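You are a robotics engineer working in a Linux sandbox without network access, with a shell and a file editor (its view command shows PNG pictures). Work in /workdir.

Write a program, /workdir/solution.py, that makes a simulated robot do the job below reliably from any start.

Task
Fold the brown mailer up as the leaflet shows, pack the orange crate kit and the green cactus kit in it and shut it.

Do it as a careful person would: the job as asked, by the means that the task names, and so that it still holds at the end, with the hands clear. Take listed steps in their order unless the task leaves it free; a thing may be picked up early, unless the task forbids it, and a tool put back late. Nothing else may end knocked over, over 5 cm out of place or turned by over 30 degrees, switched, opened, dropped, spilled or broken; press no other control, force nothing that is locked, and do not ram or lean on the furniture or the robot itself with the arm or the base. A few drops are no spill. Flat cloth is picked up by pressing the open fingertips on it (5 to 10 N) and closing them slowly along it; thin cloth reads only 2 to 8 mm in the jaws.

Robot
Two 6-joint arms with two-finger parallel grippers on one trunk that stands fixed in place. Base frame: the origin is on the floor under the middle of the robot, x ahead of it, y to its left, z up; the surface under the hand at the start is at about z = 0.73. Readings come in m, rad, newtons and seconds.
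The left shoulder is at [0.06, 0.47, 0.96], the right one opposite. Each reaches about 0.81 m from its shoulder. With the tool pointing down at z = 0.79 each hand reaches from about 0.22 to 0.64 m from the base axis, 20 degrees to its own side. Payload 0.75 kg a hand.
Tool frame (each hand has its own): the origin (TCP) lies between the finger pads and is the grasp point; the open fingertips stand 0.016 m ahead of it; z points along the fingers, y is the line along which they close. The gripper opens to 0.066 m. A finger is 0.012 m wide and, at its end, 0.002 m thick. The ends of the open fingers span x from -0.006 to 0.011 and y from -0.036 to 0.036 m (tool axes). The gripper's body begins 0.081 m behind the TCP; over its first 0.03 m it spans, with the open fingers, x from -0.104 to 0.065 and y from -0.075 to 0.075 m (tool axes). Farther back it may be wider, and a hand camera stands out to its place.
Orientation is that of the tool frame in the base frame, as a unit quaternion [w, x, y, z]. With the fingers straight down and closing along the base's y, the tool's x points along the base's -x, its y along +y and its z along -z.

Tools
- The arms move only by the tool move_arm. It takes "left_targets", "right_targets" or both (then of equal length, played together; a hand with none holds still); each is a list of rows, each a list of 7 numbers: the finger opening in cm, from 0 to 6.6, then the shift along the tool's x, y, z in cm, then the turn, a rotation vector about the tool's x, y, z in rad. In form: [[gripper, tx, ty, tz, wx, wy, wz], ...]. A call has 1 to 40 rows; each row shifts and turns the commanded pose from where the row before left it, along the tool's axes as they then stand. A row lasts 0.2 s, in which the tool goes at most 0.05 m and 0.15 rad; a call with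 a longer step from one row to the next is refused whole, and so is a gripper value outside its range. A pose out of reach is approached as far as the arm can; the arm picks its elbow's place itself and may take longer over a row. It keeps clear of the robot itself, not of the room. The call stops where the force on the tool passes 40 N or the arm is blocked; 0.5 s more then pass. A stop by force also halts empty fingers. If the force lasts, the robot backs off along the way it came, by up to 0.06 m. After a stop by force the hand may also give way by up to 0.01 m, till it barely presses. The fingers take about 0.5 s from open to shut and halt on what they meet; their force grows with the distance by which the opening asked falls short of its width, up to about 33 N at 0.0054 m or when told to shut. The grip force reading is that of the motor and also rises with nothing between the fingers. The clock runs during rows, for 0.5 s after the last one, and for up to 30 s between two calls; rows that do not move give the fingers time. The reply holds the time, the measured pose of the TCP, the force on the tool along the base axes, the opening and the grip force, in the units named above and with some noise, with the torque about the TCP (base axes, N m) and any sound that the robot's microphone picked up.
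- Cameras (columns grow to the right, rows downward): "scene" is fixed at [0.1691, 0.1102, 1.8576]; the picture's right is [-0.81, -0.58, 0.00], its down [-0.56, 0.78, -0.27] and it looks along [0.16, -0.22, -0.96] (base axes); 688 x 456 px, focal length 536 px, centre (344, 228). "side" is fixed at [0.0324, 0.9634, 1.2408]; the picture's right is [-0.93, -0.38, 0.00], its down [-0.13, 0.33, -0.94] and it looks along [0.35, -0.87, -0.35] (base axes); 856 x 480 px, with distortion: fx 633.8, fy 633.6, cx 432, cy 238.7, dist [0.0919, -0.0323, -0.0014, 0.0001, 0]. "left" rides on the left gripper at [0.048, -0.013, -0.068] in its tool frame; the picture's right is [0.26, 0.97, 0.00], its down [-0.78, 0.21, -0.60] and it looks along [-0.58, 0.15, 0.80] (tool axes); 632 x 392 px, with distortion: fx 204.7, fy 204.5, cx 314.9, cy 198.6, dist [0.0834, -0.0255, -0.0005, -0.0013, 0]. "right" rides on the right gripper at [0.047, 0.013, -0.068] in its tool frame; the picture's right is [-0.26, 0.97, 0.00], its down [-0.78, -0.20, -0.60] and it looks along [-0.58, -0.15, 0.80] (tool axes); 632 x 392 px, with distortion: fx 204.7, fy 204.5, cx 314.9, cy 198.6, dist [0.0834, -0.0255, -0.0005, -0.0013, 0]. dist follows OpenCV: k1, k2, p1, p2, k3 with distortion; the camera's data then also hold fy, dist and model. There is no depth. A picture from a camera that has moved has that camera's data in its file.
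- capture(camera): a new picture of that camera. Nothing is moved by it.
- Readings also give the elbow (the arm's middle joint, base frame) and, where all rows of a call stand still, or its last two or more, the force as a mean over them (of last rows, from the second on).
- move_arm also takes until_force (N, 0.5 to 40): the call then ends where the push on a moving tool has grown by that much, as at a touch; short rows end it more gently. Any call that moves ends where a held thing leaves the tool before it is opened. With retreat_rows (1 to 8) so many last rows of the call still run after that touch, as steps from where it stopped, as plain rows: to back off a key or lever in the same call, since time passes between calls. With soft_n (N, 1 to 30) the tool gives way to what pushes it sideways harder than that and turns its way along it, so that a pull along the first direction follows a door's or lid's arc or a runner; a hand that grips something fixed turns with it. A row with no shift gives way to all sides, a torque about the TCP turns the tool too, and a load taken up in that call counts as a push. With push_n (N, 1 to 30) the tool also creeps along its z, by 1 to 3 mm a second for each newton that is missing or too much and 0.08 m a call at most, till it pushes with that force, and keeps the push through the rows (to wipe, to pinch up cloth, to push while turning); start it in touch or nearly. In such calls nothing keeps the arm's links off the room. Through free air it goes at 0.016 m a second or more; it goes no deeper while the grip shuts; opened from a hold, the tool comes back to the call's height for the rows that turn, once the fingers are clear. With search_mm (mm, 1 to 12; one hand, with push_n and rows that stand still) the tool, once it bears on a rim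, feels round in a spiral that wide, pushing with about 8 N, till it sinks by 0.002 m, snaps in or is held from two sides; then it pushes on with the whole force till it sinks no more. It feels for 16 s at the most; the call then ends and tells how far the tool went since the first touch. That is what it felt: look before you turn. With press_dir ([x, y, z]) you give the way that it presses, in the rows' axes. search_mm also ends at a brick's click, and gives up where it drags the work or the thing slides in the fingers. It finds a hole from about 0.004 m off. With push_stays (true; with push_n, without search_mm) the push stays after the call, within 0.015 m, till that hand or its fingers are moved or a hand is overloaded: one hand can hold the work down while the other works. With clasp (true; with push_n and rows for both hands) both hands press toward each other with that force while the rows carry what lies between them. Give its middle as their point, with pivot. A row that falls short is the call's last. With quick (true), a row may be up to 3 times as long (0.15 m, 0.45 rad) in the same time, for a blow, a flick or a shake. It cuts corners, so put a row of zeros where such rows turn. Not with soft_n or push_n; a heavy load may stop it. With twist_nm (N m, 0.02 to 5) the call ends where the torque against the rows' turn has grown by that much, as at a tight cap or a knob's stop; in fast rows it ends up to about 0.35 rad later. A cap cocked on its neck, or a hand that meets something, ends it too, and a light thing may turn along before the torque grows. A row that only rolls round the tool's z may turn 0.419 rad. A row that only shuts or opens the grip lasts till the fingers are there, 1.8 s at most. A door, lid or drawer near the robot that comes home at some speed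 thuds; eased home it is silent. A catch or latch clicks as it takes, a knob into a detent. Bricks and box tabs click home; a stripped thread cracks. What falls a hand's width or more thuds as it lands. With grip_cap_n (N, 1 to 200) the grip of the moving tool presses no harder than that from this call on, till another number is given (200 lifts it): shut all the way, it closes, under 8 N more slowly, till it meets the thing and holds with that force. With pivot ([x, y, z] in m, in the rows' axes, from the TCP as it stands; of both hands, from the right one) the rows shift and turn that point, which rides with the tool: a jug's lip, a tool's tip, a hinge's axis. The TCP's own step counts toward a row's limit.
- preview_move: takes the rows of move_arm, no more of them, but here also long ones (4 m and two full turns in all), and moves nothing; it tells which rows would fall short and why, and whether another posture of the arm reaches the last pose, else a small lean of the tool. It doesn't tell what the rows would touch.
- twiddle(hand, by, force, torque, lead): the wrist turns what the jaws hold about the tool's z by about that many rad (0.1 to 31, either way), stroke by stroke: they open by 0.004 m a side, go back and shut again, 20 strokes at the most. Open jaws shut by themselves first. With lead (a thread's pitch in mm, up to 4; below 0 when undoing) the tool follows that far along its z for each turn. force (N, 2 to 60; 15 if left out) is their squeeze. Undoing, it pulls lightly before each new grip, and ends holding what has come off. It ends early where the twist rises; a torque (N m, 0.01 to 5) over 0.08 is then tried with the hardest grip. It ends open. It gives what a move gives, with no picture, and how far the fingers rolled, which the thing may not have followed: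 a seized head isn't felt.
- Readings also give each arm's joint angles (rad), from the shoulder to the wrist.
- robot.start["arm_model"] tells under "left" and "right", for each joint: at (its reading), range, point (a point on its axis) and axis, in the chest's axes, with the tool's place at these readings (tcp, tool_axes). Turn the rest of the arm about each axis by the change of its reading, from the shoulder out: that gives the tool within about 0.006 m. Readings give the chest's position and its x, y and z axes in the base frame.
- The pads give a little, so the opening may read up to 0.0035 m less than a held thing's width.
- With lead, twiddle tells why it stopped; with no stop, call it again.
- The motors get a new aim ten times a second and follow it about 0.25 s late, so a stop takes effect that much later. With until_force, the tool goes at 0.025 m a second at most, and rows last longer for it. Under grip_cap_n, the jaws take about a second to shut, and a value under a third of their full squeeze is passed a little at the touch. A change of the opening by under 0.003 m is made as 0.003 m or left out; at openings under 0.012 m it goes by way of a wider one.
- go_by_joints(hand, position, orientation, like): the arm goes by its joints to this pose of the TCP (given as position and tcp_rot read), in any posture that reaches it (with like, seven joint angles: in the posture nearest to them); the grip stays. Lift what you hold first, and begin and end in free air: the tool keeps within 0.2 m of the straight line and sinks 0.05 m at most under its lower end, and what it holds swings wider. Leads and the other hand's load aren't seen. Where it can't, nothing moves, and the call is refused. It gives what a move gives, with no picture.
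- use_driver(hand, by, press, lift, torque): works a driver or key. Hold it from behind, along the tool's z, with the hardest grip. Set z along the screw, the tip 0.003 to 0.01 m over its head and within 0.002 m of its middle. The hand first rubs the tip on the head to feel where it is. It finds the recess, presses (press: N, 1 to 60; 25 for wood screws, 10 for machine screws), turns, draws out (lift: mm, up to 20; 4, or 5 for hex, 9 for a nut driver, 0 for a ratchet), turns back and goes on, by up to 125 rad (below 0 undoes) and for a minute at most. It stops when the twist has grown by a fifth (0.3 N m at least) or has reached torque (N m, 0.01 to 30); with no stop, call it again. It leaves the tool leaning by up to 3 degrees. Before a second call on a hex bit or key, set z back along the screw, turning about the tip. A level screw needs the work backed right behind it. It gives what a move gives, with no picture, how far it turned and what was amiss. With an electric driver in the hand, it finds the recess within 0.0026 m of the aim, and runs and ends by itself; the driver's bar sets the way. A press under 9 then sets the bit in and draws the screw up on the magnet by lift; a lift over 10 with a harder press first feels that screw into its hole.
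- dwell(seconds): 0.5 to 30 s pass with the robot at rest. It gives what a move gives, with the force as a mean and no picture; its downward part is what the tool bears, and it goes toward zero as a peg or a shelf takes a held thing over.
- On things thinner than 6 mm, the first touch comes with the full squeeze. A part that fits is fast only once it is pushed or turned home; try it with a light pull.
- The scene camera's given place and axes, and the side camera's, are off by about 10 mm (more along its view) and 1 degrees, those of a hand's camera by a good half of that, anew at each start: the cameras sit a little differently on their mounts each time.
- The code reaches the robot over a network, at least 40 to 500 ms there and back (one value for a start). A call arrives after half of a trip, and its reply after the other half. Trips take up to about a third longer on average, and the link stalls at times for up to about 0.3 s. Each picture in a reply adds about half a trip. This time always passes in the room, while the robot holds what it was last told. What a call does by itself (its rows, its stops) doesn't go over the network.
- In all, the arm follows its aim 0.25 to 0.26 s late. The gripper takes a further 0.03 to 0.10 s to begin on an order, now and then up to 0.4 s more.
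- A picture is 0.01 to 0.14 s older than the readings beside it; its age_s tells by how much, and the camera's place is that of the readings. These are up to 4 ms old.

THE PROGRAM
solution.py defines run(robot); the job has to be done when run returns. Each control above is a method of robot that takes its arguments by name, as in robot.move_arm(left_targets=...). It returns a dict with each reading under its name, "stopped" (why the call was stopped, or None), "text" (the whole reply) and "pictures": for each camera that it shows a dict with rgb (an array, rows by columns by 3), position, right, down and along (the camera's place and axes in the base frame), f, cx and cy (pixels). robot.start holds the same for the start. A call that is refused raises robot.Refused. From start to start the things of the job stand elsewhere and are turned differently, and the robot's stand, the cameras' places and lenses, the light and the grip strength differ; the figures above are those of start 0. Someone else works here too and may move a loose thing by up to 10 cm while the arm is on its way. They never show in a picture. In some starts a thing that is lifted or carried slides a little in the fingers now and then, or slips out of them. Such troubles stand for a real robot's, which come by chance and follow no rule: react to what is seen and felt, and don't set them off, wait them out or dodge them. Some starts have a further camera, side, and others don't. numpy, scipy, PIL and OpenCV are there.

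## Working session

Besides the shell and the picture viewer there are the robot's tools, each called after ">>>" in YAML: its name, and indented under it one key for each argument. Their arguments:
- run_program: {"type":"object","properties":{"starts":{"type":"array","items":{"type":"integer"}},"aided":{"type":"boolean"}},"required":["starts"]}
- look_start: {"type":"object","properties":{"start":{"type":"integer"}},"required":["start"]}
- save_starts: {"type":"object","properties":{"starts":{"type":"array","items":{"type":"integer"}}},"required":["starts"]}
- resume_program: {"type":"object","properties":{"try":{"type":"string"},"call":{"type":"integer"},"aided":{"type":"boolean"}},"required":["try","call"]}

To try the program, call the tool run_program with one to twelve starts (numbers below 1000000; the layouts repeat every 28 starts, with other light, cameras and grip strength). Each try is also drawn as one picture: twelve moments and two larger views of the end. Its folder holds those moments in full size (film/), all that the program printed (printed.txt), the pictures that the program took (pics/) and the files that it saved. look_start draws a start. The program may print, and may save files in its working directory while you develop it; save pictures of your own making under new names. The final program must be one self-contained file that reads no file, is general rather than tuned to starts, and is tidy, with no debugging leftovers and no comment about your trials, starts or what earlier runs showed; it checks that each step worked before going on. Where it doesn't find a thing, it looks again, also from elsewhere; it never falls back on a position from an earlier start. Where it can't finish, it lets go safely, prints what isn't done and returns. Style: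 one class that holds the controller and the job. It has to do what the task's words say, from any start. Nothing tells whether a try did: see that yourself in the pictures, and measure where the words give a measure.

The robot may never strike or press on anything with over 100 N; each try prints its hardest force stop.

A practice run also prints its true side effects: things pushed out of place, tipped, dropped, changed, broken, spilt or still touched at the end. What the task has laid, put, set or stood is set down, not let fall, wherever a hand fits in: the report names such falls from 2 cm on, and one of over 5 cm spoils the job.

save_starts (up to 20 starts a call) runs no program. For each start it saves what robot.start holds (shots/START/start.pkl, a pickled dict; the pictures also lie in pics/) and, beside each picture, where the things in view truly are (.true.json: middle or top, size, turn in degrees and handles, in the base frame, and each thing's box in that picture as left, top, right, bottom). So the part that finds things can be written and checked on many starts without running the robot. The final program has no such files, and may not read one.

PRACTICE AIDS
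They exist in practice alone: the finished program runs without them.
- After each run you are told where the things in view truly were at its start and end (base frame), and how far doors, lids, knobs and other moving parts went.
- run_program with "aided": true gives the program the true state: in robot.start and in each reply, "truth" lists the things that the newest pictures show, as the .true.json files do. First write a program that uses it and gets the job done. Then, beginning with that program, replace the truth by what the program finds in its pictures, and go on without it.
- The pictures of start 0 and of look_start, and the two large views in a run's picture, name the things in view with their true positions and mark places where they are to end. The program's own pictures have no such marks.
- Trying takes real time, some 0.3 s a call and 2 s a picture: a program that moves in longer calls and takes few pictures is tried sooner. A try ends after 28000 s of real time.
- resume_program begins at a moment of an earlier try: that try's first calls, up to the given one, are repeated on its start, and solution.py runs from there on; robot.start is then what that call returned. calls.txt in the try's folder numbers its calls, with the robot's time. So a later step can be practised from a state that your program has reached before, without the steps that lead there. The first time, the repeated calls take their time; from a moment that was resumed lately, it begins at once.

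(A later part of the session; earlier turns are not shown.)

```bash
cd /workdir && wc -l src/*.py dev/dbg.py dev/geo.py && cat src/a_base.py src/b_mailer.py src/l_init.py
```

```text
  109 src/a_base.py
   98 src/b_mailer.py
  129 src/c_vision.py
    8 src/l_init.py
  115 src/m_motion.py
  109 src/n_seeing.py
   88 src/o_hands.py
  105 src/v_lid.py
   71 dev/dbg.py
  137 dev/geo.py
  969 total
import re

import cv2
import numpy as np
from scipy.spatial.transform import Rotation

inv = np.linalg.inv
norm = np.linalg.norm
rad = np.radians

HANDS = ("left", "right")
SIDE = {"left": -1, "right": 1}      # which end of the mailer a hand works at
TABLE = 0.73

# The arm: link lengths, and how its soft joints give and stick.
UPPER_ARM, FOREARM, HAND, UPPER_ARM_BEND = 0.3058, 0.3, 0.1998, 0.1974
FINGERTIP = np.array([0.003, 0.0, 0.0163])                      # from the TCP
GIVE = 1 / np.array([43.0, 265.0, 227.0, 78.0, 37.0, 10.4])     # rad per N m
STICK = np.array([5.5, 11.0, 9.0, 0.0, 4.0, 0.0]) / 1000        # rad
OPEN = 0.066


def rot(vector):
    return cv2.Rodrigues(np.array(vector, float))[0]


def rotvec(matrix):
    return Rotation.from_matrix(matrix).as_rotvec()


def turn(axis, degrees):
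    """Rotation about x, y or z (axis 0, 1 or 2)."""
    return rot(np.eye(3)[axis] * rad(degrees))


def facing(azimuth, slope, roll):
    """A tool that points toward an azimuth and down by a slope. At roll 0 its camera is underneath."""
    return turn(2, azimuth) @ turn(1, 90 + slope) @ turn(2, roll)


def pose(position=(0, 0, 0), rotation=np.eye(3)):
    result = np.eye(4)
    result[:3, :3], result[:3, 3] = rotation, position
    return result


def nudge(six):
    return pose(six[:3], rot(six[3:]))


def apply(frame, points):
    return np.asarray(points) @ frame[:3, :3].T + frame[:3, 3]


def shifted(frame, by):
    return pose(frame[:3, 3] + by, frame[:3, :3])


def between(a, b, share):
    swing = rotvec(a[:3, :3].T @ b[:3, :3])
    return pose(a[:3, 3] + share * (b - a)[:3, 3], a[:3, :3] @ rot(share * swing))


def apart(a, b):
    """Distance and angle between two poses."""
    return norm((b - a)[:3, 3]), norm(rotvec(a[:3, :3].T @ b[:3, :3]))


def unit(vector):
    return np.asarray(vector, float) / norm(vector)


def mm(*values):
    return np.array(values, float) / 1000


def wrap(angle):
    return (angle + np.pi) % (2 * np.pi) - np.pi


def forward(q):
    """Pose of the fingertips' middle, from the shoulder, and its position Jacobian."""
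    waist = rot([0, 0, q[0]])
    elbow = waist @ rot([0, q[1] + UPPER_ARM_BEND, 0]) @ [0, 0, UPPER_ARM]
    fore = waist @ rot([0, q[1] + q[2], 0])
    wrist = elbow + fore[:, 2] * FOREARM
    rolled = fore @ rot([0, 0, q[3]])
    tool = rolled @ rot([0, q[4], 0]) @ rot([0, 0, q[5]])
    tip = wrist + tool @ (FINGERTIP + [0, 0, HAND])
    axes = [waist[:, 2], waist[:, 1], waist[:, 1], fore[:, 2], rolled[:, 1], tool[:, 2]]
    levers = tip - np.array([np.zeros(3), np.zeros(3), elbow, wrist, wrist, wrist])
    return pose(tip, tool), np.cross(axes, levers).T


def inverse(tip, near=None):
    """Joint angles that give this fingertip pose: the wrist bent forward, or as near to `near` as can be."""
    tool = tip[:3, :3]
    wrist = tip[:3, 3] - tool @ (FINGERTIP + [0, 0, HAND])
    cosine = (wrist @ wrist - UPPER_ARM ** 2 - FOREARM ** 2) / (2 * UPPER_ARM * FOREARM)
    bend = np.arccos(np.clip(cosine, -1, 1))
    lean = np.arctan2(norm(wrist[:2]), wrist[2]) - np.arctan2(
        FOREARM * np.sin(bend), UPPER_ARM + FOREARM * np.cos(bend))
    waist = np.arctan2(wrist[1], wrist[0])
    m = (rot([0, 0, waist]) @ rot([0, lean + bend, 0])).T @ tool
    angles = np.array([np.arctan2(m[1, 2], m[0, 2]), np.arccos(np.clip(m[2, 2], -1, 1)),
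                       np.arctan2(m[2, 1], -m[2, 0])])
    flipped = wrap(angles * [1, -1, 1] + [np.pi, 0, np.pi])
    best = angles if near is None else min(angles, flipped, key=lambda a: np.abs(a - near[3:]).sum())
    return np.r_[waist, lean - UPPER_ARM_BEND, bend + UPPER_ARM_BEND, best]
# The mailer's own frame lies under the middle of its floor: x to the right, y to the lid.
# A panel: the panel it hangs on, a point and the axis of its crease, its outline in the flat blank (mm).
def mirrored(half):
    return half + [(-x, y) for x, y in half[::-1]]


def make_panels():
    panels = {
        "floor": (None, (0, 0), (0, 0), mirrored([(88, -56.5), (88, 56.5)])),
        "front": ("floor", (0, -56.5), (-1, 0),
                  mirrored([(3, -109.5), (8, -112), (11, -120), (85, -120), (85, -56.5)])),
        "back": ("floor", (0, 56.5), (1, 0), mirrored([(85, 56.5), (85, 119.5)])),
        "lid": ("back", (0, 119.5), (1, 0), mirrored([(76.5, 119.5), (76.5, 229.5)])),
        "tuck": ("lid", (0, 229.5), (1, 0),
                 mirrored([(73, 229.5), (73, 264), (71, 274), (66, 280), (60, 284), (51, 286)])),
    }
    ear = [(85, 59.5), (134, 59.5), (138, 64), (138, 101), (113, 115), (85, 117)]
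    wing = [(76.5, 122), (90, 124), (100, 130), (112, 142), (122, 154), (132, 169), (132, 203), (76.5, 222)]
    for hand, side in SIDE.items():
        for name, parent, outline in (
                ("outer", "floor", [(88, -57), (151, -57), (151, 57), (88, 57)]),
                ("top", hand + " outer", [(151, -53.5), (158, -53.5), (158, 53.5), (151, 53.5)]),
                ("inner", hand + " top", [(158, -53.5), (220, -50.5), (220, 50.5), (158, 53.5)]),
                ("front ear", "front", [(x, -y) for x, y in ear]),
                ("back ear", "back", ear),
                ("wing", "lid", wing)):
            panels[f"{hand} {name}"] = (parent, (side * outline[0][0], 0), (0, -side),
                                        [(side * x, y) for x, y in outline])
    return panels


PANELS = make_panels()
CARD = 0.003


def own(hand, name):
    """A panel's full name: of a pair, the one on this hand's side."""
    return name if name in PANELS else f"{hand} {name}"


def panel_frames(fold):
    """For each panel, the map from the flat blank to where the crease angles (degrees) put it."""
    frames = {}
    for name, (parent, point, axis, _) in PANELS.items():
        crease = mm(*point, 1.5)
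        swing = pose(crease, rot(np.r_[axis, 0] * rad(fold.get(name, 0)))) @ pose(-crease)
        frames[name] = frames[parent] @ swing if parent else np.eye(4)
    return frames


def folded(name, point, fold):
    """Where a point of a panel (mm, in the flat blank) goes with these crease angles."""
    return apply(panel_frames(fold)[name], np.divide(point, 1000)) * 1000


def corners(name, height=CARD):
    outline = np.array(PANELS[name][3]) / 1000
    return np.c_[outline, np.full(len(outline), height)]


# The flat blank as it looks from above, on a grid.
CELL = 0.0015
GRID = np.dstack(np.meshgrid(np.arange(-170, 171) * CELL, np.arange(-100, 214) * CELL, CARD))


def painted(outlines):
    """Share of each grid cell that these outlines (mm) cover."""
    fine = 4
    image = np.zeros((GRID.shape[0] * fine, GRID.shape[1] * fine), np.uint8)
    for outline in outlines:
        cells = (np.array(outline) / 1000 - GRID[0, 0, :2]) / CELL
        cv2.fillPoly(image, [np.round((cells * fine + (fine - 1) / 2) * 16).astype(np.int32)], 255, shift=4)
    return cv2.resize(image, GRID.shape[1::-1], interpolation=cv2.INTER_AREA).astype(np.float32) / 255


def blur(image, sigma):
    return cv2.GaussianBlur(image, (0, 0), sigma)


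def make_template():
    """Pinkness and brightness of the blank: card is pinker than wood, creases and slots are dark."""
    def bar(x0, x1, y0, y1):
        return [(x0, y0), (x1, y0), (x1, y1), (x0, y1)]

    creases = [bar(-half, half, y - 2, y + 2) for half, y in ((88, -56.5), (88, 56.5), (77, 119.5), (73, 229.5))]
    slots, slits = [], []
    for s in (-1, 1):
        creases += [bar(s * x - 2, s * x + 2, y0, y1) for x, y0, y1 in (
            (88, -57, 57), (151, -55, 55), (158, -54, 54), (85, 59, 118), (85, -118, -59), (76.5, 122, 222))]
        for t in (-1, 1):
            slots.append(bar(s * 78.7, s * 83.3, t * 18, t * 42))
            slits.append(bar(s * 86, s * 135, t * 57.3, t * 59.2))
    card = painted([panel[3] for panel in PANELS.values()] + slits)
    crease = blur(painted(creases), 1)
    return card + 0.5 * crease, -0.12 * crease - 0.5 * painted(slots + slits)


TEMPLATE = make_template()
class Init:
    def __init__(self, robot):
        self.robot = robot
        self.heard = ""
        self.state = np.zeros(len(SPREAD))
        self.spread = np.diag(SPREAD ** 2)
        self.fold = {}
        self.setup_arms()
```

```bash
cd /workdir && cat src/m_motion.py src/o_hands.py src/v_lid.py
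```

```text
class Motion:
    def setup_arms(self):
        self.readings = self.robot.start
        model = self.readings["arm_model"]
        self.shoulder = {h: pose(np.add(self.readings["chest position"], model[h]["point"][1])) for h in HANDS}
        self.joints = {}
        self.trail = {h: np.array([STICK, -STICK]) for h in HANDS}    # behind the aim, either way
        self.way = {h: np.zeros(6) for h in HANDS}
        self.note(self.readings)
        self.aim = {h: self.read_tcp(h) for h in HANDS}
        self.goal = {h: (self.tip(h), OPEN, np.zeros(3)) for h in HANDS}
        self.planned = dict(self.joints)

    def note(self, reply):
        self.readings = reply
        for h in HANDS:
            read = np.delete(reply[h + "_joint angles"], 2) * [SIDE[h], 1, 1, SIDE[h], 1, SIDE[h]]
            self.joints[h] = inverse(inv(self.shoulder[h]) @ self.read_tcp(h) @ pose(FINGERTIP), read)

    def read_tcp(self, hand):
        w, x, y, z = self.readings[hand + "_tcp_rot"]
        return pose(self.readings[hand + "_position"], Rotation.from_quat([x, y, z, w]).as_matrix())

    def tip(self, hand, joints=None, state=None):
        """Where the fingertips' middle truly is."""
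        offset, stand, _ = (self.state if state is None else state)[PART[hand]].reshape(3, 6)
        return self.shoulder[hand] @ nudge(stand) @ forward((self.joints[hand] if joints is None else joints) + offset)[0]

    def sampled(self, hand, keys, speed, spin):
        """The way through the key frames (pose, opening, force), cut into rows."""
        rows, last = [], self.goal[hand]
        for key in keys:
            key = key if isinstance(key, tuple) else (key,)
            frame = key[0]
            gap = key[1] if len(key) > 1 and key[1] is not None else last[1]
            force = np.array(key[2], float) if len(key) > 2 else np.zeros(3)
            distance, angle = apart(last[0], frame)
            count = int(np.ceil(max(distance / speed / 0.2, angle / spin / 0.2, norm(force - last[2]) / 8, 0.5)))
            for share in np.arange(1, count + 1) / count:
                rows.append((between(last[0], frame, share), last[1] + share * (gap - last[1]),
                             last[2] + share * (force - last[2])))
            last = (frame, gap, force)
        return rows

    def aims(self, hand, rows):
        """What to command so that the soft, sticking joints follow these rows."""
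        shoulder, q, way = self.shoulder[hand], self.planned[hand], self.way[hand]
        offset, stand, _ = self.state[PART[hand]].reshape(3, 6)
        for frame, gap, force in rows:
            wanted = inverse(inv(shoulder @ nudge(stand)) @ frame, q + offset) - offset
            load = GIVE * (forward(wanted)[1].T @ force)
            way = np.clip(way + wrap(wanted - q) / 0.002, -1, 1)
            q = wanted
            up, down = self.trail[hand]
            trail = (up + down) / 2 + way * (up - down) / 2
            yield shoulder @ forward(q + load + trail)[0] @ pose(-FINGERTIP), gap, q, way

    def move(self, speed=0.2, spin=0.65, rest=0, free=False, grip=None, **paths):
        """Plays the hands' paths together. Returns whether they were played in full."""
        rows = {h: self.sampled(h, p if isinstance(p, list) else [p], speed, spin) for h, p in paths.items()}
        count = max(map(len, rows.values())) + rest
        plans = {h: list(self.aims(h, r + r[-1:] * (count - len(r)))) for h, r in rows.items()}
        still = {h: (self.aim[h], self.goal[h][1]) for h in HANDS}
        for h in plans:
            self.goal[h], self.planned[h], self.way[h] = rows[h][-1], *plans[h][-1][2:]
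        whole = self.play([still | {h: plans[h][i][:2] for h in plans} for i in range(count)], list(plans), grip)
        if not whole:
            for h in HANDS if self.readings["stopped"] else plans:
                self.aim[h], self.planned[h] = self.read_tcp(h), self.joints[h]
                self.goal[h] = (self.tip(h), self.goal[h][1], np.zeros(3))
        elif free:
            for h in plans:
                _, _, q, way = plans[h][-1]
                error = np.clip(wrap(q - self.joints[h]), -0.01, 0.01) * (STICK > 0)
                self.trail[h] += 0.35 * error * np.array([way > 0.9, way < -0.9])
        return whole

    def play(self, stations, hands, grip):
        """Commands these poses and openings in turn. Card that slides out from between the jaws is no reason to stop."""
        options = {} if grip is None else {"grip_cap_n": grip}
        while stations:
            table, leads_to = {h: [] for h in hands}, []
            for i, station in enumerate(stations):
                sizes = [apart(self.aim[h], station[h][0]) for h in hands]
                parts = int(np.ceil(max(max(d / 0.049, a / 0.148, 0.5) for d, a in sizes)))
                if len(leads_to) + parts > 40:
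                    break
                leads_to += [i] * parts
                for h in hands:
                    start, (end, gap) = self.aim[h], station[h]
                    for share in np.arange(1, parts + 1) / parts:
                        here = between(start, end, share)
                        step = inv(self.aim[h]) @ here
                        table[h].append([min(max(gap * 100, 0), 6.6), *step[:3, 3] * 100, *rotvec(step[:3, :3])])
                        self.aim[h] = here
            reply = self.robot.move_arm(**{h + "_targets": t for h, t in table.items()}, **options)
            self.note(reply)
            self.heard += reply["text"]
            slid = re.search(r"row (\d+).*left the tool", reply["stopped"] or "")
            if slid:
                self.aim = {h: self.read_tcp(h) for h in HANDS}
                stations, hands, options = stations[leads_to[min(int(slid[1]), len(leads_to)) - 1]:], HANDS, {}
            elif reply["stopped"] or "short" in reply["text"] or "out of reach" in reply["text"]:
                return False
            else:
                stations = stations[leads_to[-1] + 1:]
        return True

    def grip(self, hand, gap, cap=200):
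        """Works the jaws alone and waits for them. Returns their opening."""
        self.goal[hand] = (self.goal[hand][0], gap, self.goal[hand][2])
        still = [[gap * 100, 0, 0, 0, 0, 0, 0]]
        self.note(self.robot.move_arm(**{hand + "_targets": still * 2}, grip_cap_n=cap))
        self.heard += self.readings["text"]
        return self.readings[hand + "_finger_gap"]
class Hands:
    def spot(self, hand, point, azimuth=180, slope=90, roll=90):
        """A fingertip pose in the mailer's frame (mm, degrees), given for the right hand, mirrored for the left."""
        mirror = np.diag([SIDE[hand], 1, 1])
        return self.mailer() @ pose(mirror @ mm(*point), mirror @ facing(azimuth, slope, roll) @ np.diag([1, SIDE[hand], 1]))

    def toward(self, hand, vector):
        """A direction in the mailer's frame, given for the right hand, in base axes."""
        return self.mailer()[:3, :3] @ np.multiply(vector, [SIDE[hand], 1, 1])

    def route(self, hand, frames):
        """These poses, with more between them so that the wrist's joints turn evenly and it never passes straight."""
        back = inv(self.shoulder[hand])
        last = self.goal[hand][0]
        q = inverse(back @ last, self.planned[hand])
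        for frame in frames:
            end = inverse(back @ frame)
            count = int(np.abs(end - q)[3:].max() / 0.4) + 1
            for share in np.arange(1, count) / count:
                here, joints = back @ between(last, frame, share), q + share * (end - q)
                for _ in range(6):
                    here[:3, :3] = between(here, forward(joints)[0], 0.6)[:3, :3]
                    joints[:3] = inverse(here)[:3]
                yield self.shoulder[hand] @ pose(here[:3, 3], forward(joints)[0][:3, :3])
            yield frame
            last, q = frame, end

    def fly(self, gap=None, **goals):
        """A move through free air."""
        paths = {h: [(frame, gap) for frame in self.route(h, g if isinstance(g, list) else [g])]
                 for h, g in goals.items()}
        return self.move(speed=0.24, spin=0.72, free=True, **paths)

    def hold(self, hand, frame, force=16):
        """Presses the shut fingers on the card."""
        self.fly(gap=0, **{hand: shifted(frame, mm(0, 0, 25))})
        return self.move(speed=0.06, **{hand: [frame, (frame, 0, [0, 0, -force])]})

    def lift(self, *hands, by=60):
        """Takes the force off, then rises."""
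        return self.move(speed=0.15, **{h: [self.goal[h][0], shifted(self.goal[h][0], mm(0, 0, by))] for h in hands})

    def drag(self, hand, by):
        """Slides the mailer under the hand that holds it."""
        frame, gap, force = self.goal[hand]
        start, end = self.tip(hand), shifted(frame, by)
        pull = force - 0.4 * force[2] * unit(by)
        self.move(speed=0.1, **{hand: [(frame, gap, pull), (end, gap, pull), (end, gap, force)]})
        self.state[PART["mailer"]][:2] += (self.tip(hand) - start)[:2, 3]
        self.doubt(0.004, 2)

    def on(self, hand, name, point, change):
        """Where a point of a panel (mm, in the flat blank) goes if some creases change; all as for the right hand."""
        mirror = np.array([SIDE[hand], 1, 1])
        fold = self.fold | {own(hand, key): angle for key, angle in change.items()}
        return folded(own(hand, name), point * mirror, fold) * mirror

    def swinger(self, hand, name, place, roll, slope=79, pitch=0):
        """Makes key frames that put the outer pad's tip under a panel, at a radius and angle about its crease."""
        _, point, axis, _ = PANELS[own("right", name)]
        out = np.array([-axis[1], axis[0], 0])
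        crease = np.r_[point + place * np.abs(axis), 0]
        azimuth = np.degrees(np.arctan2(-out[1], -out[0]))

        def key(radius, angle, height=0.0, push=0.0, gap=OPEN):
            root, tip = self.on(hand, name, crease + np.outer([0, radius], out), {name: angle})
            frame = self.spot(hand, tip + [0, 0, height], azimuth, slope, roll) @ pose(rotation=turn(1, pitch))
            across = frame[:3, 1] * np.sign(frame[2, 1])
            return shifted(frame, across * gap / 2), gap, self.toward(hand, push * unit(root - tip))
        return key

    def pry(self, hand, holder, key, reach, degrees, squeeze=9):
        """Lifts a flat panel by its edge: the pad stands on the table, presses on the edge and swings up with it."""
        self.fly(gap=OPEN, **{hand: key(reach + 6, 0, 25)[0]})
        self.move(speed=0.04, **{hand: [key(reach + 6, 0, -2.5), key(reach + 1, 0, -2.5)]})
        frame, gap, force = self.goal[holder]

        def braced(*keys):
            return {hand: list(keys), holder: [(frame, gap, force - 0.8 * k[2] * [1, 1, 0]) for k in keys]}

        self.move(**braced(*[key(reach, 0, -2, push) for push in np.linspace(0, squeeze, 4)[1:]]))
        self.probe("pressed")
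        self.move(**braced(*[key(reach, angle, 0, squeeze) for angle in np.linspace(5, degrees, int(degrees / 6))]))
        self.probe("pried")
        self.move(**braced(key(reach, degrees), key(reach + 10, degrees, 4), key(reach + 20, degrees, 8)))

    def probe(self, tag):
        pass
class Lid:
    def hold_rim(self, hand):
        """Stands two fingertips on a finished side wall."""
        rim = self.spot(hand, (86, -16, 67), 176, 50, 180)
        self.fly(gap=0.045, **{hand: [self.spot(hand, (170, -40, 140), 180, 55, 120),
                                      shifted(rim, self.toward(hand, mm(25, 0, 35)))]})
        self.move(speed=0.06, **{hand: [shifted(rim, self.toward(hand, mm(2, 0, 8))), rim, (rim, None, [0, 0, -17])]})

    def leave_rim(self, hand):
        rim = self.goal[hand][0]
        self.move(speed=0.1, **{hand: [rim, shifted(rim, self.toward(hand, mm(45, -5, 40)))]})

    def crease(self, hand, name, point, heading, up, top):
        """Takes a flap of the lid by its faces, bends it over and follows it as it springs back."""
        start, rest = self.fold[own(hand, name)], 0.6 * (top - 15) + 4

        def at(angle, back=0):
            return self.nip(hand, name, point, heading, {name: angle}, up, back)

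        self.fly(gap=0.04, **{hand: [at(start, 60), at(start)]})
        if self.pinch(hand):
            self.move(speed=0.08, **{hand: [at(a) for a in np.r_[np.linspace(start, top, 9), np.linspace(top, rest, 5)]]})
            self.fold[own(hand, name)] = rest - 4
        else:
            rest = start
        self.grip(hand, 0.03)
        self.move(speed=0.15, **{hand: at(rest, 60)})

    def fold_wing(self, hand):
        """Folds a wing so far against the lid that it comes back square."""
        wing = own(hand, "wing")

        def at(x, ahead, gap):
            return self.nip(hand, "lid", (x, 186), 208, lift=ahead - gap / 2), gap / 1000

        if self.fold[wing] < 25:
            self.fly(gap=0.04, **{hand: self.spot(hand, (190, 20, 190), 180, 60, 20)})
            self.crease(hand, "wing", (113, 186), 245, 1, 85)
            self.look("lid", wing)
        if self.fold[wing] > 20:
            ahead = 42 * np.sin(rad(min(self.fold[wing], 75))) - 6
            keys = [(100, max(ahead, 29), 56), (78, 40, 56), (58, 38, 56), (54, 36, 40), (44, 29, 32), (42, 18, 21)]
            self.fly(gap=0.056, **{hand: [at(145, ahead, 56)[0], at(125, ahead, 56)[0]]})
            self.move(speed=0.06, rest=2, **{hand: [at(*key) for key in keys + [(42, 6, 8)]]})
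            self.move(speed=0.05, **{hand: [at(*key) for key in keys[:0:-1] + [(100, 42, 56), (140, 42, 56)]]})
            self.fold[wing] = 89
        self.stand_by(hand)
        self.look("lid", wing)
        return self.fold[wing] > 84

    def bend_tuck(self, hand):
        self.fly(gap=0.04, **{hand: self.spot(hand, (190, 20, 210), 180, 45, 90)})
        self.crease(hand, "tuck", (55, 258), 190, -1, 108)
        self.stand_by(hand)
        self.look("lid", "tuck")
        return self.fold["tuck"] > 42

    def astride(self, hand, middle, lean, gap, force=(0, 0)):
        """A key frame with the jaws across the lid's hinge line; their middle and the force are given as (y, z)."""
        frame = self.spot(hand, (22, *middle), 90, 90 - lean, -90) @ pose(rotation=turn(1, -25))
        return frame, gap / 1000, self.toward(hand, [0, *force])

    def tuck_in(self, hand):
        """Cages the lid's front corner between the fingertips and swings it down until the tuck is behind the wall."""
        start = 180 - self.fold["back"] - self.fold["lid"]

        def lean(slope):
            return np.interp(slope, [16, 35, 50, 80, 98], [18, 24, 20, 5, -4])

        def key(slope, along, ahead, gap, inward=0.0, forward=0.0):
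            front = along * ray(180 - slope) + ahead * ray(270 - slope)
            force = forward * ray(270 - slope) - inward * unit(front)
            return self.astride(hand, HINGE + front + gap / 2 * ray(lean(slope)), lean(slope), gap, force)

        def caged(slope):
            ahead = 40 * np.cos(rad(90 - slope - lean(slope))) - 1.5
            radius = np.interp(slope, [14, 35], [103, 101])
            return key(slope, np.sqrt(radius ** 2 - ahead ** 2), ahead, 40, 2.5, np.interp(slope, [60, 80], [2.3, 1.3]))

        self.fly(gap=0.062, **{hand: [self.spot(hand, (160, 30, 240), 180, 50, 0), key(start, 162, 38, 62)[0]]})
        self.move(speed=0.06, **{hand: [key(start, 132, 41, 62), key(start, 112, 45, 62, 1.5),
                                        key(start, 94, 41, 62, 2.5), caged(start)]})
        self.fold["tuck"] = 118
        for slopes in np.array_split(np.linspace(start, 14, 10)[1:], 3):
            self.move(speed=0.06, **{hand: [caged(slope) for slope in slopes]})
            self.fold["lid"] = 90 - slopes[-1]
            self.expect(self.lag(hand) < 0.02, "the lid does not swing down")
        self.move(speed=0.05, **{hand: [self.on_lid(hand, 14, 10, 52, 2), self.on_lid(hand, 12, 6, 66, 2)]})

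    def on_lid(self, hand, slope, lean, gap, force):
        """A key frame with the rear fingertip on the lid."""
        rear = HINGE + 69 * ray(180 - slope) + 1.5 * ray(90 - slope)
        return self.astride(hand, rear - gap / 2 * ray(lean), lean, gap, (0, -force))

    def shut_lid(self, hand, holder):
        self.hold_rim(holder)
        self.look("lid", "tuck")
        self.tuck_in(hand)
        self.leave_rim(holder)
        self.move(speed=0.05, rest=2, **{hand: [self.on_lid(hand, 0, 3, 66, 4), self.on_lid(hand, 0, 3, 66, 10)]})
        self.lift(hand, by=80)
        self.stand_by(hand, holder)
        self.fold.update(lid=90, tuck=90)
        self.look("lid", "tuck")
        return self.fold["lid"] > 85
```

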